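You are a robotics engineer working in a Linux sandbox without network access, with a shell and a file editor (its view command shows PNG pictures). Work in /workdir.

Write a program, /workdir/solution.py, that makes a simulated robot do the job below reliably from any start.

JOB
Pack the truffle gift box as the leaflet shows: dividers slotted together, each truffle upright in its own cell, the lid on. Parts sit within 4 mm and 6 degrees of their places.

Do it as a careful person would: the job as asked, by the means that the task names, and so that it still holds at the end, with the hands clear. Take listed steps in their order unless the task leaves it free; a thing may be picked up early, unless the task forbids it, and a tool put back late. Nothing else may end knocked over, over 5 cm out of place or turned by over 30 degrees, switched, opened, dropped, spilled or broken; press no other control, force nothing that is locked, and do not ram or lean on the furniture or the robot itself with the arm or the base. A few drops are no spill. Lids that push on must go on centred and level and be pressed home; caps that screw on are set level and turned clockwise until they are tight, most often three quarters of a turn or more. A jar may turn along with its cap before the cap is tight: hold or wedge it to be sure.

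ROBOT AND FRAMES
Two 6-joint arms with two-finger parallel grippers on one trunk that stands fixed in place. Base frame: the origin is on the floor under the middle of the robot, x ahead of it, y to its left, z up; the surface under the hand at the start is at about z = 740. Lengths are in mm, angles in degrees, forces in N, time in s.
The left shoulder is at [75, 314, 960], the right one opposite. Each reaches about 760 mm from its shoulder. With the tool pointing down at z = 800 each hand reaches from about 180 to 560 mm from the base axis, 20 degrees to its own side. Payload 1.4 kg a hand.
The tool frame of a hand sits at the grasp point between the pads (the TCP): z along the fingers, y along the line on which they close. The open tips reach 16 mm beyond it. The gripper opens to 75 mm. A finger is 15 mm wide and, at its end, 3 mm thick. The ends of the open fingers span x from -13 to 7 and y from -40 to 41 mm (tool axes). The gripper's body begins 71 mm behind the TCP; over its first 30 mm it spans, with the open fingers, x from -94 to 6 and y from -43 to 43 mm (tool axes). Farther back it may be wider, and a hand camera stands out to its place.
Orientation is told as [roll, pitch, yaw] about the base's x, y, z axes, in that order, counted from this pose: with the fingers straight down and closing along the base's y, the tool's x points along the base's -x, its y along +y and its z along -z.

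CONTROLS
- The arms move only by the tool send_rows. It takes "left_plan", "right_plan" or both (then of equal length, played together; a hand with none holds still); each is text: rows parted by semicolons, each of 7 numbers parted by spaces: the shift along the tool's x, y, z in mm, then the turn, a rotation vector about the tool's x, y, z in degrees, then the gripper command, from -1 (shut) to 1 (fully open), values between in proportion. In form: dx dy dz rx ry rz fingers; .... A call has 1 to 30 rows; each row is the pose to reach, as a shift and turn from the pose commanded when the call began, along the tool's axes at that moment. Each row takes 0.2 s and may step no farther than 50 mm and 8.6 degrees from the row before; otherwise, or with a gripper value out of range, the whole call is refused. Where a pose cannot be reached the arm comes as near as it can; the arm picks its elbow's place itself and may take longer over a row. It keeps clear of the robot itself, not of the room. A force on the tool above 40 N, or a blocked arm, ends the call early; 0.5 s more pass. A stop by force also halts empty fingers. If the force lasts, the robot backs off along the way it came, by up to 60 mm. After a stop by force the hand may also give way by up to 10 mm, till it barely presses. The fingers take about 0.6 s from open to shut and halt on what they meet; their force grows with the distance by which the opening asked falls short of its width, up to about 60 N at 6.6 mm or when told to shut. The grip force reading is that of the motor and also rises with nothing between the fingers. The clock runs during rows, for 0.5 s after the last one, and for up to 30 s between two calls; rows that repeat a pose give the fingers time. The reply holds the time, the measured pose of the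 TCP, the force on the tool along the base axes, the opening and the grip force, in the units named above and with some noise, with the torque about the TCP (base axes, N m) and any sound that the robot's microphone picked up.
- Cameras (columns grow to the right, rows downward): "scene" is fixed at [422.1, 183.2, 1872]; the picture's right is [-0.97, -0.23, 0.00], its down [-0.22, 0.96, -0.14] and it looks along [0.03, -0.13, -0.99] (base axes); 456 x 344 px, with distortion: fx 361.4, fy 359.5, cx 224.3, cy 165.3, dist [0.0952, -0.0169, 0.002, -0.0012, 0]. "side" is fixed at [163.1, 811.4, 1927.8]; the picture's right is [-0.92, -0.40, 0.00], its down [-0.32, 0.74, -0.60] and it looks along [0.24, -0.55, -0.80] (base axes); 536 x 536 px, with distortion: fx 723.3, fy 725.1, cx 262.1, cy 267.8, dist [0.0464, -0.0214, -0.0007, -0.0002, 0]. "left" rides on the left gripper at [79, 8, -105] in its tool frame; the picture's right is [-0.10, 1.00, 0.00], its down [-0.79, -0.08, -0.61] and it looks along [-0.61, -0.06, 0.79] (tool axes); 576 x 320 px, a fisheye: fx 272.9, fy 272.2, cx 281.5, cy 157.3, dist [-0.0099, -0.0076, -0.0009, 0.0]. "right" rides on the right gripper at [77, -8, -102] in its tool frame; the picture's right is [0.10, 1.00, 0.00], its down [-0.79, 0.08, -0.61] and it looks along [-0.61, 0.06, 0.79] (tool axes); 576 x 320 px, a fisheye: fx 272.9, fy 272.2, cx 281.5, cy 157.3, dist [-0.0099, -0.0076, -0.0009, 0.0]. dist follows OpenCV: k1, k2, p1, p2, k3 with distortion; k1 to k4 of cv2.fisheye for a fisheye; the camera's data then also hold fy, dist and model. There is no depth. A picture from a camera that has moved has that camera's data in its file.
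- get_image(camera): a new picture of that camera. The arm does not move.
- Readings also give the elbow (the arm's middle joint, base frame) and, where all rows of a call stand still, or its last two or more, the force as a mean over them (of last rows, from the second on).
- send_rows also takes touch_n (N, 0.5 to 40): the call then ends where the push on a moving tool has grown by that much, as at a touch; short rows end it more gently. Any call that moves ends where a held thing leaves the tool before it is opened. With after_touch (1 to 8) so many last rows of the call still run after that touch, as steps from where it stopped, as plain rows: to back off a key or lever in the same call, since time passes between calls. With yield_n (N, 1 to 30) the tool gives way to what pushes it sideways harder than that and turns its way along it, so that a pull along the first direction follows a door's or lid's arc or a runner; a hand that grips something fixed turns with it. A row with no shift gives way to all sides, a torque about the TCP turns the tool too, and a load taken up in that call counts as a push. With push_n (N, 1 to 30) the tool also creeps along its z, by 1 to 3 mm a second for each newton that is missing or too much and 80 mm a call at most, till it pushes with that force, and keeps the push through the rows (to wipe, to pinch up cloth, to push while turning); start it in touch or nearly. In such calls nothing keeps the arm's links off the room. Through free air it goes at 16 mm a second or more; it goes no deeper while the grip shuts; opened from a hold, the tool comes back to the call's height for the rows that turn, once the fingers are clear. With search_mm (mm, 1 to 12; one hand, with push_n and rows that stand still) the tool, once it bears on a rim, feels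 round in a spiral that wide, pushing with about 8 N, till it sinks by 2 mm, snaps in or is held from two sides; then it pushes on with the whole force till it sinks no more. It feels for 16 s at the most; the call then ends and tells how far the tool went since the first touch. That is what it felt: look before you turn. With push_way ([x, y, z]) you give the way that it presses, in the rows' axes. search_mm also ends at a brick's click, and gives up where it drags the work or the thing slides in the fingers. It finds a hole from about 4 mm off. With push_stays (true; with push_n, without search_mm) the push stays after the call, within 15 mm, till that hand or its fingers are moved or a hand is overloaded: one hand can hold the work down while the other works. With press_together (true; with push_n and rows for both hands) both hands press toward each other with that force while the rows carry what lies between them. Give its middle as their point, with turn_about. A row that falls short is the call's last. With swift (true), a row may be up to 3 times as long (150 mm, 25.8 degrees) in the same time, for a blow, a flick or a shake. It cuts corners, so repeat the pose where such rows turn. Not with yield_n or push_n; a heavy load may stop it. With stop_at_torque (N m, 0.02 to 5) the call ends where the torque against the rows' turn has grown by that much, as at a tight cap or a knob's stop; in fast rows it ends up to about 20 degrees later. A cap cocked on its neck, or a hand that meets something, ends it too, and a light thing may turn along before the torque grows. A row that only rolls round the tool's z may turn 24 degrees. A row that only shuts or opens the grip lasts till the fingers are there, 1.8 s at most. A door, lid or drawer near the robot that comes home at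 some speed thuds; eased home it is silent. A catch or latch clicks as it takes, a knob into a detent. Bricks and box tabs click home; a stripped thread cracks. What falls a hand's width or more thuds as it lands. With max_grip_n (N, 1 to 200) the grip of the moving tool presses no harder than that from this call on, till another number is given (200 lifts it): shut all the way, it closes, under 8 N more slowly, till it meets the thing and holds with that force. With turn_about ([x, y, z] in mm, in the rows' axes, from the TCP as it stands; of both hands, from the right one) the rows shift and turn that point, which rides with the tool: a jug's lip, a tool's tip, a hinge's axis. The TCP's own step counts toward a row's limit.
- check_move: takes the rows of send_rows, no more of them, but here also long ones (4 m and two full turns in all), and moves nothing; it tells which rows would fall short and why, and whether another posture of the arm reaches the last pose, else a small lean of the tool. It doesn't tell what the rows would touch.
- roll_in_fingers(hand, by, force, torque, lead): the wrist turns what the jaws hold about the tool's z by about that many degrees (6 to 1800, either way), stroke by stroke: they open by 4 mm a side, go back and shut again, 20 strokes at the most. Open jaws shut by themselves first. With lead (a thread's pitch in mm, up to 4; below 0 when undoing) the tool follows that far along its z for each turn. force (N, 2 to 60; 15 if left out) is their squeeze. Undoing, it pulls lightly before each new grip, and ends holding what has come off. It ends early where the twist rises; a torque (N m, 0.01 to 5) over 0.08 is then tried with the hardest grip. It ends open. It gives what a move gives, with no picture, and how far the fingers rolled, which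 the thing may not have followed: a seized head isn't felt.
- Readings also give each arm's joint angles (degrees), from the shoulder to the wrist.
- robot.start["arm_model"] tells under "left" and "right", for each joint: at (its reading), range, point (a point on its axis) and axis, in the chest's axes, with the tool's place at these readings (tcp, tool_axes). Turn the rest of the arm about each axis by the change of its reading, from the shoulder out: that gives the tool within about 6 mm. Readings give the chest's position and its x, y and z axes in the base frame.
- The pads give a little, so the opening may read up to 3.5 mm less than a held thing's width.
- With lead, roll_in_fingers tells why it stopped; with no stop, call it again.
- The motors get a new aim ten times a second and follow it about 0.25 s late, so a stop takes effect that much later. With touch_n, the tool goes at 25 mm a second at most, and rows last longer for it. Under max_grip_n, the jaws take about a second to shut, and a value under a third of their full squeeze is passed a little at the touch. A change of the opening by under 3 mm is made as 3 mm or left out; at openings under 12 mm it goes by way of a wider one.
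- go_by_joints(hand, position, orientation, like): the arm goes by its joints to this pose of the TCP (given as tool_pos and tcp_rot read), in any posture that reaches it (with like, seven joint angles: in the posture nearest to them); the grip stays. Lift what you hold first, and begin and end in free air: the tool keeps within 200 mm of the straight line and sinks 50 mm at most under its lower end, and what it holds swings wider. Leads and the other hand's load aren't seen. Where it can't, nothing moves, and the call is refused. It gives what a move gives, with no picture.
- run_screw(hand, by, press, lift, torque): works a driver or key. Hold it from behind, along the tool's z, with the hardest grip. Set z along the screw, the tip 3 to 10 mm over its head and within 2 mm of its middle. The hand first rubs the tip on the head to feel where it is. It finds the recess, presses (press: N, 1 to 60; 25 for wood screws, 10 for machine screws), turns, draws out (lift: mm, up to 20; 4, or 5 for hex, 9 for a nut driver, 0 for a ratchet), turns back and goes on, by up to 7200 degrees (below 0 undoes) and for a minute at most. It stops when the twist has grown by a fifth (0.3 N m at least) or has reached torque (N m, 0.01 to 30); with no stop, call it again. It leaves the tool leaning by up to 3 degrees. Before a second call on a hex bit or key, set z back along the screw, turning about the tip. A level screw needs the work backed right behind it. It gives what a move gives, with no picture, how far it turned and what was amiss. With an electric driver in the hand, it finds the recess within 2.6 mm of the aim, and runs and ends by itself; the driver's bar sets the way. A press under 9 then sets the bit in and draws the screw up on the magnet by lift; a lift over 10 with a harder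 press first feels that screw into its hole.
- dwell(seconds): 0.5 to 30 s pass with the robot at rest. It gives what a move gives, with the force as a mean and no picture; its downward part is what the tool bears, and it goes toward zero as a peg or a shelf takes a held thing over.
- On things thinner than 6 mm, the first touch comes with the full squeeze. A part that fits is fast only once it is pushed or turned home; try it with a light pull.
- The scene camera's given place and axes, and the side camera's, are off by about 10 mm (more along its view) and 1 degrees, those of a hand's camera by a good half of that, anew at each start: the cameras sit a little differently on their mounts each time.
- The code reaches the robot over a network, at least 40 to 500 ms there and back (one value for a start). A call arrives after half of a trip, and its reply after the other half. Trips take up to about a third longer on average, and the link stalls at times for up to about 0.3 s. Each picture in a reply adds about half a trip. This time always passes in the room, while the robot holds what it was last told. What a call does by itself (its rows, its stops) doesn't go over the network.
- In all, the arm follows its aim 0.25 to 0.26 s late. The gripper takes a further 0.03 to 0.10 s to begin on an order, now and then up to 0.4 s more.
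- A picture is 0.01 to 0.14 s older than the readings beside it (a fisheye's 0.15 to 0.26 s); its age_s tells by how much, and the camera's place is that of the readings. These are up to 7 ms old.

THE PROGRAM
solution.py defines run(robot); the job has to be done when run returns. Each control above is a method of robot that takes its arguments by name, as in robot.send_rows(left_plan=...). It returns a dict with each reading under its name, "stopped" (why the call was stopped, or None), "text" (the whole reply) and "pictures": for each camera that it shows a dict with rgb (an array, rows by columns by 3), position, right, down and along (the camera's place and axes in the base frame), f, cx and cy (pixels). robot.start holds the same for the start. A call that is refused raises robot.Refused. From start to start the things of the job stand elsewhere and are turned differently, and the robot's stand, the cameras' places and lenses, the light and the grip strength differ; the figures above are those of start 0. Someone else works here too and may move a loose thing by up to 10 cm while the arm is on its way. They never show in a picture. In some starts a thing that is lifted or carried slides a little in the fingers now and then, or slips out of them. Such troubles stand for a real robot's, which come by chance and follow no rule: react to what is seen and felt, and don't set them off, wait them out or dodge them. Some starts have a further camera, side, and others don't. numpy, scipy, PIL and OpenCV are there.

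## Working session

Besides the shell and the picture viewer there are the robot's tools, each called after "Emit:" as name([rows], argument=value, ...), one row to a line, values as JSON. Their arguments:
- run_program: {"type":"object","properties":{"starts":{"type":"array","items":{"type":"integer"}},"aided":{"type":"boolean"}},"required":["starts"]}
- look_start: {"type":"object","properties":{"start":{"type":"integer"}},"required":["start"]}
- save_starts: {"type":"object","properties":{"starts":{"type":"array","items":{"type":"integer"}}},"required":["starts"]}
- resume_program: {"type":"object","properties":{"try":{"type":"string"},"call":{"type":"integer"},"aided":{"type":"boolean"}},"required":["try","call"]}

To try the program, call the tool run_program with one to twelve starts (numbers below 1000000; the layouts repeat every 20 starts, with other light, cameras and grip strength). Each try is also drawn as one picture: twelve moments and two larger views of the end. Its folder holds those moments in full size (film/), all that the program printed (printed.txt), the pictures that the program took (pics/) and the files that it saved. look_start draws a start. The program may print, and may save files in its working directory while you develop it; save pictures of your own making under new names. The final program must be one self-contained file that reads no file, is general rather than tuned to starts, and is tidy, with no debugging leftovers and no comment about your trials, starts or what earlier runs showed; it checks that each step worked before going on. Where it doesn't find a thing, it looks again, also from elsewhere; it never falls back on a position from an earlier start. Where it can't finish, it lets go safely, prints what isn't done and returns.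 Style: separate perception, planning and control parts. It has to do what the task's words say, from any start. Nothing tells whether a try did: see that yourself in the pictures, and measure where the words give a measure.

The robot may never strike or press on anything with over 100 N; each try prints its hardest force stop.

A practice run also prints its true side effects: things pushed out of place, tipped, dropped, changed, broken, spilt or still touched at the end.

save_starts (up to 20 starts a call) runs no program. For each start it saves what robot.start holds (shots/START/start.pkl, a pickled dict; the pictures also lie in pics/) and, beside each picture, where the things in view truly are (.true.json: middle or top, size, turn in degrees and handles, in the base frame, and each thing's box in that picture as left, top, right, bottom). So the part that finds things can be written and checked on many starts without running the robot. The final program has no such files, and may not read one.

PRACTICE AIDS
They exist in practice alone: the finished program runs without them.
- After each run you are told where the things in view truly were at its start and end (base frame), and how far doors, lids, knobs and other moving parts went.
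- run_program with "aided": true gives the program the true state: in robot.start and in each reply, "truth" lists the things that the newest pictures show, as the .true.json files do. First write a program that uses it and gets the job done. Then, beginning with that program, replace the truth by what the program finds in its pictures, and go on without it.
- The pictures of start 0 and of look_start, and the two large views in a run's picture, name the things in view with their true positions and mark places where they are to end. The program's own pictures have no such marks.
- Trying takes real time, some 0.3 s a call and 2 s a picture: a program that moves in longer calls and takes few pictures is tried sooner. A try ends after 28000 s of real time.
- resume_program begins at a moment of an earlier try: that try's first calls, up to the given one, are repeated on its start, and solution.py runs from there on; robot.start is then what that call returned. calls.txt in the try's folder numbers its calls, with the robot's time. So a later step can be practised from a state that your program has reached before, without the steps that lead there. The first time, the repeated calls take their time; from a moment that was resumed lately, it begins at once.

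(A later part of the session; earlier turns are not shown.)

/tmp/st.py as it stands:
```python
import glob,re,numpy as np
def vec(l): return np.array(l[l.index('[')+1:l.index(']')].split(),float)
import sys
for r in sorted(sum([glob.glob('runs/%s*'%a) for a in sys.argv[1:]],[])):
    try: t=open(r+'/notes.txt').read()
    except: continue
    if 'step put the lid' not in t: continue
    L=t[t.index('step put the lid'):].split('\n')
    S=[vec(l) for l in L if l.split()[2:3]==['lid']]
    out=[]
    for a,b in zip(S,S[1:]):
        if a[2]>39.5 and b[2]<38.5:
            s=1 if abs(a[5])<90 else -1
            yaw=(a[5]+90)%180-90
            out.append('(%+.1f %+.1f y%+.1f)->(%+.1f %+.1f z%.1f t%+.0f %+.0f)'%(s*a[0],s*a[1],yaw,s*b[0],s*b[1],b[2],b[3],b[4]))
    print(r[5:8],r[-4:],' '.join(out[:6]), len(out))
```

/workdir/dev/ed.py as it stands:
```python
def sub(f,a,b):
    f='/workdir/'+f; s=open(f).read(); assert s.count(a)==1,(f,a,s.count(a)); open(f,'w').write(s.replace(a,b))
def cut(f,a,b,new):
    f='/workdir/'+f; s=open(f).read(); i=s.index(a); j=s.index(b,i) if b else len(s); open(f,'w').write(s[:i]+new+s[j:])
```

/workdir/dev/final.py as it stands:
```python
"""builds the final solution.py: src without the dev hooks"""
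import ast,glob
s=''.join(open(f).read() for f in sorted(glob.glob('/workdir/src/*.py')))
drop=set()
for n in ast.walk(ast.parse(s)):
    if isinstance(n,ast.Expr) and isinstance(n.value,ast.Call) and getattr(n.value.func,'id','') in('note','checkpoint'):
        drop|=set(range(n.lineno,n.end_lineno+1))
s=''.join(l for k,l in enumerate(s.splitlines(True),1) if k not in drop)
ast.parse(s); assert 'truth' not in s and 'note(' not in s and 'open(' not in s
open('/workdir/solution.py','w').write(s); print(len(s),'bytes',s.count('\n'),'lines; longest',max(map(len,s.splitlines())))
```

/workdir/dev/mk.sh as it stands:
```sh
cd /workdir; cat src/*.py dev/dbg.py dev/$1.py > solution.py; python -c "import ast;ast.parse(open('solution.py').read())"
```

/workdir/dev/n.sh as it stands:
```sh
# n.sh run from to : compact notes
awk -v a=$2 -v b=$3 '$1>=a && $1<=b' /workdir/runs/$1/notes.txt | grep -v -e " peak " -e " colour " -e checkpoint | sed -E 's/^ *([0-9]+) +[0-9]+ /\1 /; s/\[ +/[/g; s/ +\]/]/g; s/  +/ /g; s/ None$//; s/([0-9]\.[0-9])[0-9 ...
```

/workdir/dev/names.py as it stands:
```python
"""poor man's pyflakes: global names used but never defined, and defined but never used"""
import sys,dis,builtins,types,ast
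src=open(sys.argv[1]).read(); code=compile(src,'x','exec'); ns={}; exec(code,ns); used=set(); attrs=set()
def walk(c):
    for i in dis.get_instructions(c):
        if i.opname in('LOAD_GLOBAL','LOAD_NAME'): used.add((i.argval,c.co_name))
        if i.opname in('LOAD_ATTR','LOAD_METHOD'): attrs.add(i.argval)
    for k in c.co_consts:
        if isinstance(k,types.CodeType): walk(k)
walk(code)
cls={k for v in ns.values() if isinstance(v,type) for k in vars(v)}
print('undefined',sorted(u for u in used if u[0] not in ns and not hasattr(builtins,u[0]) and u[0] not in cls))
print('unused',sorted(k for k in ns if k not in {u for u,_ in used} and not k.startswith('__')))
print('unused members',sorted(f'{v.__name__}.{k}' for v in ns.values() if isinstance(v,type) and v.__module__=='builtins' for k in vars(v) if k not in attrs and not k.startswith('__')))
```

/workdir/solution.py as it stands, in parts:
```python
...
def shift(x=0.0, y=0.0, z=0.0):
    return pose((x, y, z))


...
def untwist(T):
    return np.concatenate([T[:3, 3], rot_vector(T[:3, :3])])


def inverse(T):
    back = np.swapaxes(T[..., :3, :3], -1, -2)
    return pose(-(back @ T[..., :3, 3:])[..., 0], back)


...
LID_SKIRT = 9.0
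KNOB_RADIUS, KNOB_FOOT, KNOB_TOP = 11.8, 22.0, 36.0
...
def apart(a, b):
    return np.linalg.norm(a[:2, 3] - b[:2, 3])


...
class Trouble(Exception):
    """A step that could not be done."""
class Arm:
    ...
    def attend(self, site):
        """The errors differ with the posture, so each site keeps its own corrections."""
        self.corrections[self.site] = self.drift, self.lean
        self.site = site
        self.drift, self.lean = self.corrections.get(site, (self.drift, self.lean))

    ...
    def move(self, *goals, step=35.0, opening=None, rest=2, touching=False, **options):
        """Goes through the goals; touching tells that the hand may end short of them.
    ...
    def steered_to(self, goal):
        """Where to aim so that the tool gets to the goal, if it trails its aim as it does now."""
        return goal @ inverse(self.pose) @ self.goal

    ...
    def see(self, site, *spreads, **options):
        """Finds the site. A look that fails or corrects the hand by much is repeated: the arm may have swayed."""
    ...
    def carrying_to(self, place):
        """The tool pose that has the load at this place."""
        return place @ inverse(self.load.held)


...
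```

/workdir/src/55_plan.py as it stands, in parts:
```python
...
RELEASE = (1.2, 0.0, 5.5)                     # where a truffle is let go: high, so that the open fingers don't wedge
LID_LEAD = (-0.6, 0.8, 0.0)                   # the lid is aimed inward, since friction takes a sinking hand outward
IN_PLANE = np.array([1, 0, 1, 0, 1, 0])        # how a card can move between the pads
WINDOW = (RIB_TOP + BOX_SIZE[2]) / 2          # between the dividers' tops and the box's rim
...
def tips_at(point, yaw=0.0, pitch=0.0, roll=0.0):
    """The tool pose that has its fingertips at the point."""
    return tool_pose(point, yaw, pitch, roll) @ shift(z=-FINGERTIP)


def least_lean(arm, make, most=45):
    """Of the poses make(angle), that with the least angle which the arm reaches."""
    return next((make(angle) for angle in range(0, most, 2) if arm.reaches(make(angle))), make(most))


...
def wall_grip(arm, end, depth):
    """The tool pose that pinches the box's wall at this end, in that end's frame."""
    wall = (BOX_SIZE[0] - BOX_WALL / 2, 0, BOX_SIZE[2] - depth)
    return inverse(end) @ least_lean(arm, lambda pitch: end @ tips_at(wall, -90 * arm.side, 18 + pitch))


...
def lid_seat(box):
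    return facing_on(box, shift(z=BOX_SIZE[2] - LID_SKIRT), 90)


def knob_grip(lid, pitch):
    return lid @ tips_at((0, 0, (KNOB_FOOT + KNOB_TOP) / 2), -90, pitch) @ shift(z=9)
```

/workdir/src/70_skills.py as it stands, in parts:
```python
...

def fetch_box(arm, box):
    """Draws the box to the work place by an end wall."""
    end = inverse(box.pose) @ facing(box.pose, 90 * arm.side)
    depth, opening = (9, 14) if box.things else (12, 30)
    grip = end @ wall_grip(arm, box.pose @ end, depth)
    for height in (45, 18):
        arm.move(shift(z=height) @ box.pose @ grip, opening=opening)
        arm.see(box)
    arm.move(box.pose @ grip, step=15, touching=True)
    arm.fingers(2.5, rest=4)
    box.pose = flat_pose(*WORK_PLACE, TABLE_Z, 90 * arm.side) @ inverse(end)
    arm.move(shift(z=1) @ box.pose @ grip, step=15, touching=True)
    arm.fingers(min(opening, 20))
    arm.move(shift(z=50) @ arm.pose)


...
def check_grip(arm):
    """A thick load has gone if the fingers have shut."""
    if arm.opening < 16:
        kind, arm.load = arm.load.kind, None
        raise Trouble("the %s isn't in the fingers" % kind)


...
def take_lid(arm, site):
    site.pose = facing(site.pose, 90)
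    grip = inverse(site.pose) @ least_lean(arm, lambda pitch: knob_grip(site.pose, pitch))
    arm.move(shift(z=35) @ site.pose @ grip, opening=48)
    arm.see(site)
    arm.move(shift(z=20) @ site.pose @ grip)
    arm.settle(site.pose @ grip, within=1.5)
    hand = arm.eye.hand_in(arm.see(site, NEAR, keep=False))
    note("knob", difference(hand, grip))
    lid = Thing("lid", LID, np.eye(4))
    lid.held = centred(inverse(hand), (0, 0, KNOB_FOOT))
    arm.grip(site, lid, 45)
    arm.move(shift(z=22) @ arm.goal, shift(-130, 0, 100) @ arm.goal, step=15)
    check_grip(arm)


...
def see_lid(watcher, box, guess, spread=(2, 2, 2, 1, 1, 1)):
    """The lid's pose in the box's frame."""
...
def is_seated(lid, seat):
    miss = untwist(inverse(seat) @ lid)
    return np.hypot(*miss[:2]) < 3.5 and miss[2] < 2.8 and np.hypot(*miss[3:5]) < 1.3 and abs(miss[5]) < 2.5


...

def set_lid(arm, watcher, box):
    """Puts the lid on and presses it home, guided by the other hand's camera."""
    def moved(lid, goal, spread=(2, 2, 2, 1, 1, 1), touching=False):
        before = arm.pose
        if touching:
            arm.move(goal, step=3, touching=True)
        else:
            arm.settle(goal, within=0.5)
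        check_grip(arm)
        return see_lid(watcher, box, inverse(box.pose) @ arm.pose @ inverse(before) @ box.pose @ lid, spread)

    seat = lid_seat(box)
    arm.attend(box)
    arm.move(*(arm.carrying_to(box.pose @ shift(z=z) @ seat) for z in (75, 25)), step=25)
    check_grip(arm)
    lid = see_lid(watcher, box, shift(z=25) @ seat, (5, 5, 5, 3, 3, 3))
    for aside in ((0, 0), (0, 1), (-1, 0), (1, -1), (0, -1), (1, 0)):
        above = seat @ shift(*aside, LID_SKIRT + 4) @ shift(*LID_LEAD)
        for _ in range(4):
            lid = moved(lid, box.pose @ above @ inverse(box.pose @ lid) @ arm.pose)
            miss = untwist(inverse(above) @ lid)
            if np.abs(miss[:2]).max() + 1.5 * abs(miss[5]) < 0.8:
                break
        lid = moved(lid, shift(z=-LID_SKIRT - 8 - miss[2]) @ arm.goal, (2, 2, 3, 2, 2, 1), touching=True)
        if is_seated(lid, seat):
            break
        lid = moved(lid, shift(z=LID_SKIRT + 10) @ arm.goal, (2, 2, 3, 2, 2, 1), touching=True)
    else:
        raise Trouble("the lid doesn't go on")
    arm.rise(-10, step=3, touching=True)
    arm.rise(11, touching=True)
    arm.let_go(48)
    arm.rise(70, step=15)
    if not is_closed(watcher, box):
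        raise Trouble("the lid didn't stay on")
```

```bash
cd /workdir; cat dev/e8.py; cat dev/dbg.py | head -70; grep -n "def apart" -A3 src/*.py; cat dev/ed.py; for r in runs/043_*; do echo $r $(grep "step put the lid" $r/notes.txt | head -1) $(ls $r | grep cp_ | tail -2 | tr '\n' ' '); done
```

```text
def main(robot):
    if robot.start['t'] > 1:
        job = restore(robot)
    else:
        job = Packer(robot); watch({a.hand: a.eye for a in job.arms})
    undone = job.work()
    job.withdraw()
    if undone: print('Not done from', undone[0], len(undone))


import pickle, time
np.set_printoptions(precision=2, suppress=True, linewidth=200)
NOTES = open('notes.txt', 'w'); LOG = []; T0 = time.time(); STATE = {'n': 0, 'truth': None, 'pic': None}


def note(tag, *args, fit=None):
    print('%4d %4.0f %s' % (STATE['n'], time.time() - T0, tag), *['%.2f' % a if isinstance(a, float) else a for a in args], flush=True, file=NOTES)
    if fit is not None and fit.sights:
        im = cv2.resize(fit.sights[0][0].rgb[..., ::-1], None, fx=2, fy=2, interpolation=cv2.INTER_CUBIC)
        for (view, _, _), (at, _), shown, good in zip(fit.sights, fit._outlines(fit.x), fit.shown, fit.matched):
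            if view.rgb is not fit.sights[0][0].rgb: continue
            for u, g in zip(at[shown > 0], good[shown > 0]):
                x, y = np.rint(u * 2 + .5).astype(int); im[y:y + 2, x:x + 2] = (0, 255, 0) if g else (0, 0, 255)
        STATE['k'] = STATE.get('k', 0) + 1
        cv2.imwrite('fit_%03d_%03d_%s.jpg' % (STATE['n'], STATE['k'], tag), im[::-1, ::-1], [1, 93, cv2.IMWRITE_JPEG_SAMPLING_FACTOR, cv2.IMWRITE_JPEG_SAMPLING_FACTOR_444])


class Spy:
    def __init__(s, robot): s.robot = robot; s.start = robot.start; s.Refused = robot.Refused; s.last = robot.start

    def __getattr__(s, name):
        def call(**kw):
            STATE['n'] += 1
            r = getattr(s.robot, name)(**kw)
            if r.get('truth'): STATE['truth'] = r['truth']
            if name == 'get_image':
                LOG.append(dict(n=STATE['n'], cam=kw['camera'], pic={k: v for k, v in r['pictures'][kw['camera']].items() if k != 'rgb'}, truth=r.get('truth'),
                                read={k: v for k, v in s.last.items() if k not in ('pictures', 'truth', 'text')},
                                state={k: copy.deepcopy(f()) for k, f in WATCH.items()}))
            else: s.last = r
            return r
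        return call


WATCH = {}; MOVES = []
for _k, _s in enumerate(TOPPLED): globals()['TOPPLED_%d' % _k] = _s
del _s


def tell(site): return [(t.kind[:3],*(site.pose@t.place)[:3,3].round().astype(int).tolist())+(('az%d'%np.degrees(np.arctan2(*(site.pose[:3,:3]@t.shape.axis)[1::-1])),) if t.shape in TOPPLED else ()) for t in site.things if t.shape not in SEATED.values()]


_look = Eye.look
def look(self, site, spreads=(NEAR, FAR), covers=(), **kw):
    names = {id(v): k for k, v in globals().items() if isinstance(v, Shape)}; load = self.arm.load
    info = dict(shape=names[id(site.shape)], pose=site.pose, things=[(t.kind, names[id(t.shape)], t.place) for t in site.things],
                held=[(names[id(load.shape)], load.held)] if load else [], covers=[(names[id(s)], T) for s, T in covers], spreads=spreads)
    view = _look(self, site, spreads, covers, **kw)
    info['result'] = view.pose if view else None; LOG[-1]['look'] = info
    return view
Eye.look = look


def watch(eyes):
    for h, e in eyes.items():
        WATCH[h] = lambda e=e: dict(mount=e.mount, pose=e.arm.pose, offsets=e.arm.offsets, drift=e.arm.drift, lean=e.arm.lean)


def checkpoint(job):
    save(job, '%02d' % len(job.steps)); note('step', job.steps[0][0])


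def run(robot):
    try: main(Spy(robot))
    except Trouble as e: print('TROUBLE', e)
    finally: pickle.dump(LOG, open('log.pkl', 'wb'))


src/40_find.py:35:def apart(a, b):
src/40_find.py-36-    return np.linalg.norm(a[:2, 3] - b[:2, 3])
src/40_find.py-37-
src/40_find.py-38-

def sub(f,a,b):
    f='/workdir/'+f; s=open(f).read(); assert s.count(a)==1,(f,a,s.count(a)); open(f,'w').write(s.replace(a,b))
def cut(f,a,b,new):
    f='/workdir/'+f; s=open(f).read(); i=s.index(a); j=s.index(b,i) if b else len(s); open(f,'w').write(s[:i]+new+s[j:])
runs/043_start1004 578 1775 step put the lid on cp_27.key cp_27.pkl
runs/043_start1009 544 1646 step put the lid on cp_27.key cp_27.pkl
runs/043_start3001 530 1510 step put the lid on cp_27.key cp_27.pkl
runs/043_start3002 568 1739 step put the lid on cp_27.key cp_27.pkl
runs/043_start3003 515 1506 step put the lid on cp_27.key cp_27.pkl
runs/043_start3005 557 1763 step put the lid on cp_27.key cp_27.pkl
runs/043_start3006 531 1621 step put the lid on cp_27.key cp_27.pkl
runs/043_start3109 554 1705 step put the lid on cp_27.key cp_27.pkl
```

```bash
cd /workdir; cp -r src old/src_043; python - <<'E'
import sys; sys.path.insert(0,'dev')
from ed import *
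f='src/70_skills.py'
sub(f,'''def fetch_box(arm, box):
''','''def hover_over(arm, site, plan_grip, heights, opening):
    """Comes down over a site, looking at each height, and plans anew if it has been shifted. Returns the grip."""
    for _ in range(4):
        grip = plan_grip()
        for height in heights:
            arm.move(shift(z=height) @ site.pose @ grip, opening=opening)
            arm.see(site)
            if apart(arm.pose, site.pose @ grip) > 15:
                break
        else:
            return grip
    raise Trouble("the looks at the %s don't agree" % site.name)


def fetch_box(arm, box):
''')
sub(f,'''    grip = end @ wall_grip(arm, box.pose @ end, depth)
    for height in (45, 18):
        arm.move(shift(z=height) @ box.pose @ grip, opening=opening)
        arm.see(box)
''','''    grip = hover_over(arm, box, lambda: end @ wall_grip(arm, box.pose @ end, depth), (45, 18), opening)
''')
sub(f,'''    grip = inverse(site.pose) @ least_lean(arm, lambda pitch: knob_grip(site.pose, pitch))
    arm.move(shift(z=35) @ site.pose @ grip, opening=48)
    arm.see(site)
''','''    grip = hover_over(arm, site, lambda: knob_grip(arm, site.pose), (35,), 48)
''')
sub('src/55_plan.py','''def knob_grip(lid, pitch):
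    return lid @ tips_at((0, 0, (KNOB_FOOT + KNOB_TOP) / 2), -90, pitch) @ shift(z=9)
''','''def knob_grip(arm, lid):
    """The tool pose that takes the lid by its knob, in the lid's frame."""
    knob = (0, 0, (KNOB_FOOT + KNOB_TOP) / 2)
    return inverse(lid) @ least_lean(arm, lambda pitch: lid @ tips_at(knob, -90, pitch) @ shift(z=9))
''')
cut(f,'def set_lid(','    else:\n        raise Trouble("the lid doesn\'t go on")','''def set_lid(arm, watcher, box):
    """Puts the lid on and presses it home, guided by the other hand's camera.

    As with the cards, each correction ends on the way down.
    """
    def moved(lid, *goals, spread=(2, 2, 3, 2, 2, 1)):
        before = arm.pose
        arm.move(*goals, step=3, touching=True)
        check_grip(arm)
        return see_lid(watcher, box, inverse(box.pose) @ arm.pose @ inverse(before) @ box.pose @ lid, spread)

    seat = lid_seat(box)
    arm.attend(box)
    arm.move(*(arm.carrying_to(box.pose @ shift(z=z) @ seat) for z in (75, 25)), step=25)
    check_grip(arm)
    lid = see_lid(watcher, box, shift(z=25) @ seat, (5, 5, 5, 3, 3, 3))
    for aside in ((0, 0), (0, 1), (-1, 0), (1, -1), (0, -1), (1, 0)):
        above = seat @ shift(*aside, LID_SKIRT + 4)
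        for _ in range(5):
            goal = arm.steered_to(box.pose @ above @ inverse(box.pose @ lid) @ arm.pose)
            lid = moved(lid, shift(z=8) @ goal, goal, spread=(2, 2, 2, 1, 1, 1))
            miss = untwist(inverse(above) @ lid)
            if np.abs(miss[:2]).max() + 1.5 * abs(miss[5]) < 0.9:
                break
        lid = moved(lid, shift(z=-LID_SKIRT - 8 - miss[2]) @ arm.goal)
        if is_seated(lid, seat):
            break
        lid = moved(lid, *(shift(z=LID_SKIRT + z) @ arm.goal for z in (20, 12)))
''')
cut('src/55_plan.py','LID_LEAD =','IN_PLANE','')
E
sh dev/mk.sh e8; python dev/names.py solution.py | tail -5; sed -n 70,120p dev/dbg.py
```

```text
undefined [('_s', '<module>')]
unused ['MOVES', 'TOPPLED_0', 'TOPPLED_1', 'TOPPLED_10', 'TOPPLED_11', 'TOPPLED_12', 'TOPPLED_13', 'TOPPLED_14', 'TOPPLED_15', 'TOPPLED_16', 'TOPPLED_17', 'TOPPLED_18', 'TOPPLED_19', 'TOPPLED_2', 'TOPPLED_20', 'TOPPLED_21', 'TOPPLED_22', 'TOPPLED_23', 'TOPPLED_3', 'TOPPLED_4', 'TOPPLED_5', 'TOPPLED_6', 'TOPPLED_7', 'TOPPLED_8', 'TOPPLED_9', 'report', 'run']
unused members []

def save(job, name):
    """checkpoint for resume_program"""
    robot = job.robot
    class P(pickle.Pickler):
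        def persistent_id(s, o):
            if o is robot: return 'robot'
            if isinstance(o, Shape): return next(k for k, v in globals().items() if v is o)
            if isinstance(o, (type, type(save))) and globals().get(o.__name__) is o: return o.__name__
            if isinstance(o, dict) and 'pictures' in o: return 'reply'
    steps, job.steps = job.steps, len(job.steps)
    P(open('cp_%s.pkl' % name, 'wb')).dump((STATE['n'], job)); job.steps = steps; note('checkpoint', name, 'call', STATE['n'])
    open('cp_%s.key' % name, 'w').write(repr(robot.last['left_tool_pos'] + robot.last['right_tool_pos']))


def restore(robot, path=None):
    import glob
    if path is None:
        here = np.array(list(robot.start['left_tool_pos']) + list(robot.start['right_tool_pos']))
        keys = sorted(glob.glob('/workdir/runs/*/cp_*.key'), reverse=True)
        path = min(keys, key=lambda k: round(np.abs(np.array(eval(open(k).read())) - here).max(), 2))[:-3] + 'pkl'
    print('resumed', path)
    class U(pickle.Unpickler):
        def persistent_load(s, k): return robot if k == 'robot' else robot.start if k == 'reply' else globals()[k]
    STATE['n'], job = U(open(path, 'rb')).load(); watch({a.hand: a.eye for a in job.arms})
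    job.steps = job.plan()[-job.steps - (int(path.split('/')[-2][:3]) < 40):]; job.troubled = False
    return job


def truth(name, near=None):
    ts = [t for t in STATE['truth'] or [] if name in t['name']]
    if near is not None: ts = sorted(ts, key=lambda t: np.hypot(*(near[:2, 3] - t['centre'][:2])))[:1]
    return [(*[int(v) for v in t['centre']], int(t['yaw']), t['tilt']) for t in ts]


def report(site):
    print('site', site.pose[:3, 3], round(heading(site.pose), 1), [(t.kind[:5], *np.round((site.pose @ t.place)[:2, 3]).astype(int).tolist()) for t in site.things])
```

Emit:
resume_program(try="043_start1004", call=578)

```text
start 1004: the program ran to its end; ended at 1141 s after 163 calls; force stops 0; side effects: none; picture: runs/044_start1004/film.png
truly, at the start (base frame, mm): gift box middle [569.0, 76.0, 759.0], turned -87.0 degrees; long divider middle [658.0, 350.0, 759.0], turned -90.0 degrees; long divider middle [698.0, 350.0, 759.0], turned -90.0 degrees; short divider middle [448.0, -275.0, 759.0], turned -90.0 degrees; short divider middle [483.0, -275.0, 759.0], turned -90.0 degrees; short divider middle [518.0, -275.0, 759.0], turned -90.0 degrees; carob truffle middle [468.0, 437.0, 763.0], turned -90.0 degrees; carob truffle middle [468.0, 379.0, 763.0], turned -90.0 degrees; carob truffle middle [468.0, 321.0, 763.0], turned -90.0 degrees; carob truffle middle [468.0, 263.0, 763.0], turned -90.0 degrees; coconut truffle middle [528.0, 437.0, 763.0], turned -90.0 degrees; coconut truffle middle [528.0, 379.0, 763.0], turned -90.0 degrees; coconut truffle middle [528.0, 321.0, 763.0], turned -90.0 degrees; coconut truffle middle [528.0, 263.0, 763.0], turned -90.0 degrees; raspberry truffle middle [588.0, 437.0, 763.0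], turned -90.0 degrees; raspberry truffle middle [588.0, 379.0, 763.0], turned -90.0 degrees
truly, at the end (base frame, mm): gift box middle [417.0, 22.0, 759.0], turned -82.0 degrees; long divider middle [437.0, 24.0, 756.0], turned -82.0 degrees; long divider middle [396.0, 18.0, 756.0], turned -82.0 degrees; short divider middle [417.0, 21.0, 756.0], turned -173.0 degrees; short divider middle [423.0, -21.0, 756.0], turned -172.0 degrees; short divider middle [411.0, 63.0, 756.0], turned -172.0 degrees; carob truffle middle [369.0, 78.0, 760.0], turned -109.0 degrees; carob truffle middle [386.0, -45.0, 760.0], turned -99.0 degrees; carob truffle middle [450.0, 92.0, 760.0], turned -87.0 degrees; carob truffle middle [469.0, -35.0, 760.0], turned -76.0 degrees; coconut truffle middle [373.0, 37.0, 760.0], turned -104.0 degrees; coconut truffle middle [462.0, 7.0, 760.0], turned -96.0 degrees; coconut truffle middle [408.0, 84.0, 760.0], turned -177.0 degrees; coconut truffle middle [426.0, -41.0, 760.0], turned -166.0 degrees; raspberry truffle middle [379.0, -5.0, 760.0], turned -101.0 degrees; raspberry truffle middle [456.0, 47.0, 760.0], turned -94.0 degrees
resumed /workdir/runs/043_start1004/cp_01.pkl
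Trouble (put the lid on): the lid doesn't go on
```

Emit:
resume_program(try="043_start3002", call=568)

```text
start 3002: the program ran to its end; ended at 996 s after 35 calls; force stops 0; side effects: none; picture: runs/045_start3002/film.png
truly, at the start (base frame, mm): gift box middle [565.0, 20.0, 759.0], turned -83.0 degrees; long divider middle [658.0, 350.0, 759.0], turned -90.0 degrees; long divider middle [698.0, 350.0, 759.0], turned -90.0 degrees; short divider middle [448.0, -275.0, 759.0], turned -90.0 degrees; short divider middle [483.0, -275.0, 759.0], turned -90.0 degrees; short divider middle [518.0, -275.0, 759.0], turned -90.0 degrees; carob truffle middle [468.0, 437.0, 763.0], turned -90.0 degrees; carob truffle middle [468.0, 379.0, 763.0], turned -90.0 degrees; carob truffle middle [468.0, 321.0, 763.0], turned -90.0 degrees; carob truffle middle [468.0, 263.0, 763.0], turned -90.0 degrees; coconut truffle middle [528.0, 437.0, 763.0], turned -90.0 degrees; coconut truffle middle [528.0, 379.0, 763.0], turned -90.0 degrees; coconut truffle middle [528.0, 321.0, 763.0], turned -90.0 degrees; coconut truffle middle [528.0, 263.0, 763.0], turned -90.0 degrees; raspberry truffle middle [588.0, 437.0, 763.0], turned -90.0 degrees; raspberry truffle middle [588.0, 379.0, 763.0], turned -90.0 degrees
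truly, at the end (base frame, mm): gift box middle [413.0, 21.0, 759.0], turned -90.0 degrees; long divider middle [434.0, 22.0, 756.0], turned -90.0 degrees; long divider middle [392.0, 21.0, 756.0], turned -90.0 degrees; short divider middle [413.0, 21.0, 756.0], turned -179.0 degrees; short divider middle [414.0, -22.0, 756.0], turned -179.0 degrees; short divider middle [413.0, 63.0, 756.0], turned -179.0 degrees; carob truffle middle [371.0, 83.0, 760.0], turned -115.0 degrees; carob truffle middle [373.0, -43.0, 760.0], turned -106.0 degrees; carob truffle middle [454.0, 86.0, 760.0], turned -97.0 degrees; carob truffle middle [455.0, -41.0, 760.0], turned -83.0 degrees; coconut truffle middle [371.0, 43.0, 760.0], turned -111.0 degrees; coconut truffle middle [456.0, 0.0, 760.0], turned -104.0 degrees; coconut truffle middle [413.0, 83.0, 760.0], turned 176.0 degrees; coconut truffle middle [414.0, -42.0, 760.0], turned -174.0 degrees; raspberry truffle middle [371.0, 0.0, 760.0], turned -107.0 degrees; raspberry truffle middle [454.0, 43.0, 760.0], turned -102.0 degrees
resumed /workdir/runs/043_start3002/cp_01.pkl
```

```bash
cd /workdir; sh dev/n.sh 044_start1004 591 680 140 | grep -v -e in_hand -e locate| cut -c1-110; echo; sh dev/n.sh 045_start3002 580 680 140 | grep -v -e in_hand -e locate| cut -c1-110
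```

```text
591 move left [400.5 199.8 865.1] [-1.6 -0.2 0.1 0.3 -0.1 0.4] [-3.2 0.8 -0.1] 75.00
593 move right [408.8 12.9 829.9] [0.4 -0.6 0.1 0.0 0.1 0.0] [-0.2 -0.4 0.7] 22.70
594 lid [1.6 0.6 58.6 -0.5 0.2 -179.6] [] []
595 move right [408.8 15.1 814.6] [1.0 -0.0 0.4 -0.3 0.0 0.2] [-0.8 0.3 1.3] 22.70
596 lid [0.7 0.9 43.0 -0.5 0.1 179.1] [] []
597 move right [408.4 15.5 814.5] [1.6 0.0 0.3 -0.3 -0.2 -0.4] [0.3 -0.8 1.] 22.70
598 lid [0.4 0.5 42.9 -0.0 -0.3 178.8] [] []
599 move right [408.3 14.9 815.8] [2.1 -0.7 1.5 -0.1 -0.2 -0.5] [0.9 0.3 1.1] 22.70
600 lid [-0. -0.7 43.6 0.3 0.2 179.6] [] []
601 move right [407.6 15.8 813.2] [0.7 -0.0 -0.3 -0.1 -0.2 -0.5] [1. 0.7 0.3] 22.70
602 lid [-0.3 -0.8 41.3 0.0 0.0 179.7] [] []
603 move right [408.5 15.4 815.4] [0.9 -0.2 0.1 -0.3 0.1 -0.5] [-1.7 -2.5 0.8] 22.70
604 lid [-0.3 -0.4 43.5 0.2 -0.5 -179.6] [] []
605 move right [409.2 15.3 808.0] [1.6 -0.3 10.2 -0.3 -0.3 -0.6] [-2.9 -1.9 20.8] 22.70
606 lid [-1.3 0.4 39.2 -0.1 -0.2 -179.7] [] []
607 move right [409.1 15.2 819.7] [1.5 -0.4 0.9 -0.4 -0.2 -0.5] [-0.2 0.7 1.] 22.70
608 lid [0.0 0.2 48.4 0.3 -0.9 -179.2] [] []
609 move right [407.4 15.3 813.9] [1.2 -0.1 0.7 -0.3 -0.0 -0.0] [0. -0.2 0.2] 22.70
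610 lid [-0.0 -1.2 42.2 -0.3 -0.3 -180.] [] []
611 move right [407.9 14.1 807.7] [1.7 -1.3 10.8 -0.7 -0.5 -0.2] [-4.8 -2.9 21.7] 22.70
612 lid [-0.3 -1.3 39.2 0.1 0.1 179.9] [] []
613 move right [407.8 15.0 818.5] [1.6 -0.4 0.6 -0.7 -0.3 -0.1] [-0.3 -1.3 0.4] 22.70
614 lid [0.4 -1.4 47.2 -0.1 -0.8 -179.3] [] []
615 move right [407.7 15.7 814.6] [0.3 0.5 0.8 -0.5 0.0 0.2] [0.7 -0.6 0.7] 22.70
616 lid [-0.6 -1.1 42.7 -0.4 -0.7 -179.4] [] []
617 move right [408.4 13.8 813.8] [-0.0 0.0 -0.0 -0.3 0.0 -0.0] [0.2 -1.1 0.1] 22.70
618 lid [1.2 -0.8 41.9 0.2 -0.1 179.4] [] []
619 move right [409.9 14.7 815.7] [0.6 0.4 0.8 -0.0 -0.1 -0.6] [-0.2 -0.1 0.3] 22.70
620 lid [0.0 1.1 43.5 -0.4 0.5 -179.9] [] []
621 move right [409.5 13.1 814.9] [1.0 -0.3 0.5 -0.2 -0.0 -0.3] [-1.9 -2. -0.3] 22.70
622 lid [1.7 -0.2 42.3 -0.2 0.2 179.9] [] []
623 move right [409.9 13.4 807.8] [1.4 -0.0 9.8 -0.2 -0.4 -0.3] [-3.7 -3.1 20.7] 22.70
624 lid [0.7 0.5 38.2 0.6 0.5 179.8] [] []
625 move right [410.3 13.5 820.4] [1.8 0.0 1.4 -0.3 -0.2 -0.2] [0. -0.6 1.9] 22.70
626 lid [2.3 1.2 48.7 -0.4 -1.2 -179.2] [] []
627 move right [407.6 16.7 814.2] [0.2 -0.1 1.0 -0.1 0.1 0.1] [-0.1 -0.7 0.7] 22.70
628 lid [-1.0 -0.4 42.0 0.3 0.9 179.6] [] []
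629 move right [408.2 17.3 813.8] [-0.2 0.2 -0.2 0.0 0.2 -0.2] [-1.1 -2. -0.1] 22.70
630 lid [-0.9 0.5 41.3 0.3 -0.0 179.4] [] []
631 move right [409.3 17.8 816.2] [0.4 0.6 0.5 0.0 0.2 -0.4] [0.1 -0.6 1.4] 22.70
632 lid [-1.2 1.5 43.7 0.1 -0.0 179.8] [] []
633 move right [412.3 17.6 807.5] [3.4 0.4 9.6 -0.4 -0.9 -0.1] [-4.6 0.4 16.9] 22.80
634 lid [-2.4 3.9 38.0 4.1 -5.5 -179.8] [] []
635 move right [410.7 16.4 820.4] [1.8 -0.7 1.4 -0.6 -0.2 -0.2] [1. -0.9 1.7] 22.80
636 lid [0.7 0.4 49.3 4.0 -7.2 -179.3] [] []
637 move right [407.8 15.9 812.2] [0.7 -0.4 -0.1 -0.3 0.1 -0.1] [0.2 0.9 1.2] 22.80
638 lid [0.3 -0.5 40.5 0.2 0.9 179.2] [] []
639 move right [409.2 16.6 814.8] [0.9 -0.2 0.1 -0.1 0.1 -0.3] [0.9 0.6 0.8] 22.80
640 lid [-0.3 1.3 43.0 0.2 0.0 179.4] [] []
641 move right [408.7 16.6 814.9] [0.8 0.1 0.3 -0.1 -0.0 -0.6] [-1.1 -1.6 0.6] 22.70
642 lid [-0.0 0.7 43.0 0.1 -0.0 179.6] [] []
643 move right [410.4 16.3 803.4] [2.5 -0.2 5.9 -0.1 -0.7 -0.8] [-3.3 -1.3 12.1] 22.90
644 lid [-0.9 0.5 33.5 -0.4 -5.7 -179.7] [] []
645 move right [409.0 15.5 818.7] [1.1 -0.9 0.2 -0.4 -0.3 -0.7] [-1.3 -1.3 0.7] 22.90
646 lid [1.1 -0.2 47.5 -0.3 -7.0 -179.2] [] []
647 move right [405.9 18.7 813.1] [0.5 0.2 -0.5 -0.3 0.4 0.0] [0.3 -1. 1.3] 22.90
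648 lid [-2.2 -0.8 41.6 -0.1 -1.6 -179.9] [] []
649 move right [406.0 17.3 814.5] [0.2 -0. -0.3 -0.0 0.3 0.0] [-0.5 -0.7 1.1] 22.90
650 lid [-1.0 -0.8 42.9 0.3 -0.2 179.8] [] []
651 move right [406.8 17.7 815.0] [0. 0.2 0.1 0.1 0.1 -0.2] [0.3 0.3 0.3] 22.90
652 lid [-1.5 -0.1 43.1 0.3 -0.3 179.8] [] []
653 move right [407.9 16.7 803.5] [1. -0.7 5.7 -0.9 -0.6 -0.1] [-4.4 0.6 14.2] 22.90
654 lid [-0.9 -0.1 33.0 -3.8 -0.0 179.4] [] []
655 move right [408.1 15.7 818.9] [1.3 -1.7 0.1 -0.6 -0.4 -0.2] [-0.1 0.6 0.8] 22.90
656 lid [0.4 -0.4 46.8 -3.2 0.9 179.3] [] []
656 TROUBLE put the lid on the lid doesn't go on
657 move left [281.3 309.5 868.3] [1.3 -0.4 -1.6 -0.4 -0.1 -0.3] [3.6 0.9 0.] 75.00
658 move right [280.6 -309.2 869.5] [0.6 0.8 -0.3 -0.1 -0.6 -0.4] [2.2 0.4 -0.8] 22.90
660 move left [350.0 67.4 850.1] [-0.6 1.3 0.1 0.1 -0. 0.3] [-3. 2.2 0.9] 75.00
662 move left [279.8 310.2 869.4] [-0.1 0.2 -0.5 0.4 -0.0 -0.1] [-1.2 0.4 -1.4] 75.00
663 move left [405.1 199.6 866.7] [-0.0 0.5 1.7 0.1 0.2 0.3] [-3.6 1. -1.1] 75.00
665 move right [409.3 15.9 829.5] [-0.4 0.9 -0.2 -0.0 0.2 0.1] [1.6 2.5 1.3] 22.90
666 lid [-0.4 -5.4 59.3 -1.6 21.5 178.3] [] []
667 move right [406.4 14.7 812.3] [-1.5 0.4 -0.6 -0.0 0.5 -0.1] [1. 0.2 1.] 22.90
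668 lid [0.3 -1.5 42.4 0.2 0.9 178.8] [] []
669 move right [407.6 14.7 812.5] [-1.4 -0.0 -0.9 -0.0 0.3 -0.1] [-0.7 -0.2 0.4] 22.90
670 lid [0.8 -0.6 42.4 -0.0 -0.2 179.7] [] []
671 move right [408.0 14.9 813.5] [-1.5 -0.7 -0.4 -0.0 0.0 -0.4] [-0.3 0.5 0.6] 22.90
672 lid [0.8 -0.0 43.0 -0.1 -0.3 179.8] [] []
673 move right [408.7 15.2 813.8] [-0.9 -1.2 -0.2 -0.4 0.1 -0.2] [0.4 0.5 0.8] 22.90
674 lid [0.1 -0.0 43.4 0.5 -0.3 -179.7] [] []
675 move right [416.6 19.5 806.8] [6.7 2.9 10.6 0.4 -2.1 -0.7] [-5.5 -3.9 14.5] 22.90
676 lid [-3.9 11.0 38.9 0.1 -0.2 -179.1] [] []
677 move right [409.1 15.0 817.0] [-0.5 -1.3 -0.5 -0.7 0.0 -0.2] [-0.4 -1.2 1.3] 22.90
678 lid [0.9 0.0 47.1 1.1 -4.8 -178.8] [] []
679 move right [405.8 16.6 812.9] [-1.1 -0.0 -0.2 -0.5 0.3 0.1] [0.3 0.3 1.1] 22.90
680 lid [-0.6 -1.0 42.7 0.4 0.4 179.8] [] []

581 move right [410.3 17.2 833.] [0.2 0.3 1.9 -0.1 0.2 -0.0] [0.5 -0.4 0.5] 22.80
582 lid [-0.1 0.5 60.7 -0.0 -0.2 -179.4] [] []
583 move right [409.8 17.1 813.9] [0.2 0.1 -0.2 -0.1 0.1 0.2] [0.2 0.3 0.2] 22.80
584 lid [-0.6 0.1 42.5 -0.2 0.2 -179.8] [] []
585 move right [412.0 17.2 805.4] [2.4 0.2 7.7 -0.2 -0.1 0.1] [-5.4 -5.6 12.3] 22.80
586 lid [-1.3 1.2 35.6 -0.1 -5.6 -179.4] [] []
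587 move right [410.5 16.3 817.5] [0.9 -0.6 -1.1 -0.2 -0.0 -0.0] [-2.2 -2.7 -0.6] 22.80
588 lid [-0.1 -0.6 46.5 -0.2 -6.0 -179.6] [] []
589 move right [409.3 15.7 813.8] [2.2 -1.1 -1.0 -0.0 -0.0 -0.1] [0.8 -0.1 1.3] 22.80
590 lid [1.0 0.1 42.5 0.2 -0.1 179.7] [] []
591 move right [408.1 17.1 814.9] [2.1 -0.8 -0.3 0.0 -0.1 -0.2] [-0.4 0. 1.1] 22.80
592 lid [0.0 -0.8 43.4 0.0 -0.4 179.6] [] []
593 move right [408.6 18.1 801.2] [2.6 0.1 3.3 -0.0 -0.2 -0.2] [-3.8 -5. 7.9] 22.80
594 lid [-1.2 -0.1 30.9 0.1 -1.2 179.8] [] []
595 move right [409.4 16.6 798.8] [3.4 -1.3 11.0 -0.7 -1.0 -0.4] [-6.6 -3.6 22.4] 22.80
596 move right [410.3 17.2 801.6] [4.3 -0.7 2.8 -0.4 -0.9 -0.3] [-4.2 -3.6 3.1] 22.80
597 move right [410.1 17.4 801.9] [4.1 -0.5 3.1 -0.6 -1.1 -0.3] [0.3 0.4 0.4] 47.60
598 move right [407.9 18.6 866.0] [1.9 0.6 -2.8 -0.1 -0.3 -0.0] [0.8 -0.1 -2.9] 47.60
599 lid [-1.1 -0.0 30.9 0.2 -0.8 179.4] [] []
600 move left [402.7 200.6 862.2] [-0.2 -0.4 -1.4 0.0 0.1 0.0] [-0.1 -0.7 -0.5] 75.00
601 move left [281.0 310.8 868.8] [1.0 0.9 -1.1 -0.3 -0.1 -0.3] [-0.5 1.1 0.3] 75.00
602 move right [408.5 18.9 866.4] [1.5 0.6 -1.0 0.0 -0.2 0.0] [0.6 1. -1.6] 47.60
603 move right [280.4 -309.0 867.9] [0.4 0.9 -2.0 -0.1 -0.6 -0.3] [3. 0.4 -0.7] 47.60
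```

```bash
cd /workdir; grep -n -i -E "lid|knob|BOX_SIZE =|BOX_WALL =" src/25_shapes.py | head -30; python /tmp/st.py 035 036 039 043 | cut -c1-260; sed -n 1,108p src/10_geom.py | grep -E "^def |\"\"\"" 
```

```text
9:BOX_SIZE = np.array([88.5, 67.5, 39.0])
10:BOX_WALL = 5.0
13:LID_SIZE = np.array([93.4, 72.7, 13.5])
14:LID_SKIRT = 9.0
15:KNOB_RADIUS, KNOB_FOOT, KNOB_TOP = 11.8, 22.0, 36.0
159:class Lid(Shape):
161:        x, y, z = LID_SIZE
167:        super().__init__(edges, [block(x, y, 0, z), block(9, 9, z, KNOB_TOP - 1)])
170:        across = unit(np.cross(eye, UP)) * KNOB_RADIUS
171:        sides = [Edges.line([side * across + (0, 0, z) for z in (KNOB_FOOT, KNOB_TOP - 3)], 2) for side in (1, -1)]
229:TRAY, BOX, LID, TRUFFLE = Tray(), Box(), Lid(), Truffle()
035 1001 (-0.3 -0.4 y+0.1)->(+1.7 -1.2 z35.5 t+4 -0) (-0.1 +1.6 y-0.1)->(+1.5 -0.0 z30.8 t-0 -0) 2
035 1002 (-0.7 -0.5 y-0.1)->(+0.2 -0.6 z32.5 t-0 -3) (-0.4 -0.1 y-0.0)->(+1.4 -0.6 z30.7 t-0 -0) 2
035 1003 (+0.3 -0.3 y-0.2)->(+0.8 +0.1 z31.6 t-0 -1) 1
035 1008 (-0.1 +0.2 y+0.0)->(+0.5 -0.3 z30.8 t-0 -1) 1
035 1015 (-0.4 -0.2 y-0.1)->(+0.7 -0.3 z31.3 t-0 +0) 1
036 1005 (+0.0 -0.7 y-0.0)->(+0.7 -0.2 z31.2 t+0 +0) 1
036 1006 (-0.7 +0.8 y+0.1)->(+1.1 -0.2 z30.8 t-0 -0) 1
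036 1007 (-0.5 +0.3 y+0.2)->(-0.3 +0.6 z30.7 t+0 +0) 1
036 1010 (+0.2 +0.1 y-0.0)->(+0.8 -0.6 z31.6 t+0 -1) 1
036 1011 (+0.3 -0.1 y+0.1)->(+1.7 -0.8 z30.4 t-0 +0) 1
036 1012 (+0.4 +0.1 y-0.1)->(+1.0 +0.5 z31.0 t+0 -0) 1
036 1013 (+0.7 +0.4 y+0.1)->(+1.7 -0.5 z31.1 t-1 -0) 1
036 1014 (-1.4 +1.6 y-0.0)->(-0.2 +0.8 z30.8 t-0 -0) 1
036 1016 (-0.2 +0.4 y-0.0)->(+0.8 -0.5 z30.8 t-0 +0) 1
036 1017 (+0.1 +0.1 y+0.0)->(+0.8 -0.6 z31.2 t-0 -0) 1
039 3000 (+0.1 +1.4 y+0.1)->(+1.0 +0.7 z31.2 t-0 +0) 1
039 3004 (+0.7 +0.4 y+0.1)->(+1.6 -0.2 z35.3 t-0 -6) (-0.3 -0.1 y-0.1)->(+0.7 -1.5 z35.0 t-1 -6) (-0.3 +0.9 y+0.2)->(+1.1 +0.1 z30.8 t-1 -0) 3
039 3013 (+0.3 -0.3 y-0.1)->(+1.6 -0.4 z32.0 t-2 +0) 1
039 3102 (-0.1 -0.3 y-0.1)->(+1.5 -0.4 z35.6 t-0 -6) (-0.1 +1.6 y+0.1)->(+1.2 +0.8 z31.5 t-0 -0) 2
039 3109 (-2.3 -1.5 y-0.2)->(-2.8 +3.2 z35.1 t-10 -1) (-0.2 +0.2 y+0.3)->(+1.8 -1.8 z35.8 t-16 +0) (+6.6 +8.7 y+4.2)->(+4.5 -2.4 z34.8 t-3 -1) (-0.2 +1.2 y+0.5)->(-1.6 +0.6 z34.8 t-11 +1) (-5.5 -1.0 y-0.0)->(-3.0 -1.2 z37.6 t-17 +1) 5
039 3110 (-0.3 +0.3 y-0.3)->(+0.5 -0.0 z31.2 t-0 -0) 1
043 1004 (+0.5 +4.0 y-0.3)->(+2.2 +1.6 z34.9 t+0 -6) (-1.0 +0.5 y+0.1)->(-1.0 -0.8 z38.0 t-0 +0) (+0.8 +0.1 y+0.3)->(+1.6 +0.3 z33.4 t+4 +0) (-0.5 -0.4 y+0.2)->(+0.8 -1.7 z37.2 t-1 +0) (+0.8 +1.2 y+0.1)->(+0.7 +0.3 z30.1 t-0 -2) 5
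043 1009 (+0.2 +0.8 y+0.0)->(+0.3 +1.0 z30.4 t-1 -0) 1
043 3001 (-1.1 +0.3 y+0.0)->(-1.0 +1.2 z30.2 t+0 +0) 1
043 3002 (-0.8 +2.2 y+0.0)->(+0.6 -0.2 z30.8 t+0 -1) 1
043 3003 (-0.5 +1.0 y-0.1)->(+0.4 -0.1 z30.7 t+0 -0) 1
043 3005 (-0.8 +0.7 y-0.1)->(+0.1 +0.1 z30.8 t-0 +0) 1
043 3006 (-1.1 +0.1 y-0.1)->(+0.3 -0.7 z32.1 t-0 -1) 1
043 3109 (-0.7 +0.6 y+0.1)->(-0.6 +1.3 z30.8 t-0 -0) 1
def rot(vector):
def rot_vector(R):
def pose(position=(0, 0, 0), R=np.eye(3)):
def shift(x=0.0, y=0.0, z=0.0):
def turn(x=0.0, y=0.0, z=0.0):
def twist(x):
    """The pose (or poses) for a shift and a rotation vector, six numbers in all."""
def planar(x):
    """The level pose (or poses) for two shifts and a turn."""
def untwist(T):
def inverse(T):
def apply(T, points):
def difference(a, b):
    """The shift and the rotation vector that lead from pose b to pose a, along their parent's axes."""
def displaced(T, change):
def rotate(T, vectors):
def unit(v):
def wrap(angle, period=360.0):
def heading(T):
    """The direction of the pose's x axis on the table."""
def flat_pose(x, y, z, yaw):
def tool_pose(position, yaw=0.0, pitch=0.0, roll=0.0):
    """A tool pose whose camera looks along yaw.
    """
```

```bash
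cd /workdir; python - <<'E'
import sys; sys.path.insert(0,'dev')
from ed import *
old=open('old/src_043/70_skills.py').read()
cut('src/70_skills.py','def set_lid(',None,old[old.index('def set_lid('):])
line=[l for l in open('old/src_043/55_plan.py') if l.startswith('LID_LEAD')][0]
sub('src/55_plan.py','IN_PLANE = np.array([1, 0, 1, 0, 1, 0])        #',line+'IN_PLANE = np.array([1, 0, 1, 0, 1, 0])       #')
E
diff -r old/src_043 src; rm -f runs/044*/cp_* runs/045*/cp_*; python dev/final.py; python dev/names.py solution.py; sed -n 1,12p solution.py; grep -n "#" solution.py | grep -v "=====" | cut -c1-170
```

```text
diff -r old/src_043/55_plan.py src/55_plan.py
16c16
< IN_PLANE = np.array([1, 0, 1, 0, 1, 0])        # how a card can move between the pads
---
> IN_PLANE = np.array([1, 0, 1, 0, 1, 0])       # how a card can move between the pads
211,212c211,214
< def knob_grip(lid, pitch):
<     return lid @ tips_at((0, 0, (KNOB_FOOT + KNOB_TOP) / 2), -90, pitch) @ shift(z=9)
---
> def knob_grip(arm, lid):
>     """The tool pose that takes the lid by its knob, in the lid's frame."""
>     knob = (0, 0, (KNOB_FOOT + KNOB_TOP) / 2)
>     return inverse(lid) @ least_lean(arm, lambda pitch: lid @ tips_at(knob, -90, pitch) @ shift(z=9))
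diff -r old/src_043/70_skills.py src/70_skills.py
28a29,42
> def hover_over(arm, site, plan_grip, heights, opening):
>     """Comes down over a site, looking at each height, and plans anew if it has been shifted. Returns the grip."""
>     for _ in range(4):
>         grip = plan_grip()
>         for height in heights:
>             arm.move(shift(z=height) @ site.pose @ grip, opening=opening)
>             arm.see(site)
>             if apart(arm.pose, site.pose @ grip) > 15:
>                 break
>         else:
>             return grip
>     raise Trouble("the looks at the %s don't agree" % site.name)
> 
> 
33,36c47
<     grip = end @ wall_grip(arm, box.pose @ end, depth)
<     for height in (45, 18):
<         arm.move(shift(z=height) @ box.pose @ grip, opening=opening)
<         arm.see(box)
---
>     grip = hover_over(arm, box, lambda: end @ wall_grip(arm, box.pose @ end, depth), (45, 18), opening)
429,431c440
<     grip = inverse(site.pose) @ least_lean(arm, lambda pitch: knob_grip(site.pose, pitch))
<     arm.move(shift(z=35) @ site.pose @ grip, opening=48)
<     arm.see(site)
---
>     grip = hover_over(arm, site, lambda: knob_grip(arm, site.pose), (35,), 48)
104335 bytes 2312 lines; longest 125
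undefined []
unused ['run']
unused members []
"""Packs the truffle gift box: five dividers, twelve truffles, the lid.

The fixed cameras tell roughly where the box, the lid and the trays are. All fine
work goes by the hand cameras: edge models of the parts are fitted to their
pictures, which also corrects the errors of the arms' own readings.

Parts: geometry, models, perception, planning, control (arm, skills, job).
"""
import copy
from contextlib import suppress
from functools import cached_property
from itertools import product
21:# Geometry: poses are 4 x 4 matrices, lengths mm, angles degrees
158:# The things of the job, each in its own frame: origin under its middle, x along it
162:TRAY_SIZE = np.array([154.8, 124.6, 8.0])       # half length, half width, height
171:GOLD_BLOOM = 0.6                               # how much thicker a card looks in pictures
435:# Perception
846:# How far a look may correct (the site's shift, its turn, the hand's height, its lean).
969:# Colours against the trays' grey, as the logarithms of red over green, blue over green, and green.
1169:# Planning
1173:TOLERANCE = 2.6                               # a truffle that is seen farther off is centred anew
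1174:CLEAR = BOX_SIZE[2] + 36                      # a carried card's foot above the table
1175:HOVER = RIB_TOP + 2.5                         # the same, just before it meets a slot
1176:IN_CELL = 2 * TRUFFLE_RADIUS + 1.5            # an opening that frees a truffle and still fits a cell
1177:AROUND = 46.0                                 # an opening that goes round a free-standing truffle
1178:PITCHES = (20, 0, 38, -22)                    # the last two have the camera or the gripper's body just over the box
1179:RELEASE = (1.2, 0.0, 5.5)                     # where a truffle is let go: high, so that the open fingers don't wedge
1180:LID_LEAD = (-0.6, 0.8, 0.0)                   # the lid is aimed inward, since friction takes a sinking hand outward
1181:IN_PLANE = np.array([1, 0, 1, 0, 1, 0])       # how a card can move between the pads
1182:WINDOW = (RIB_TOP + BOX_SIZE[2]) / 2          # between the dividers' tops and the box's rim
1184:# Places from which to look at the box: ahead, aside, height, yaw.
1187:# The same for a tray. Each survey shifts them otherwise, so that the fingers hide other parts of it.
1191:# The leaflet: the parts in their order, as (kind, place in the box's frame).
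1381:# Control
1685:    # The wrist bends under the pull and would lift the card, so the path sinks.
1929:    with suppress(Trouble):   # the fingers may ride over its top, which is told as a loss
2278:        self.right.attend(self.lid)   # so that the lid's site keeps the corrections as they are now
```

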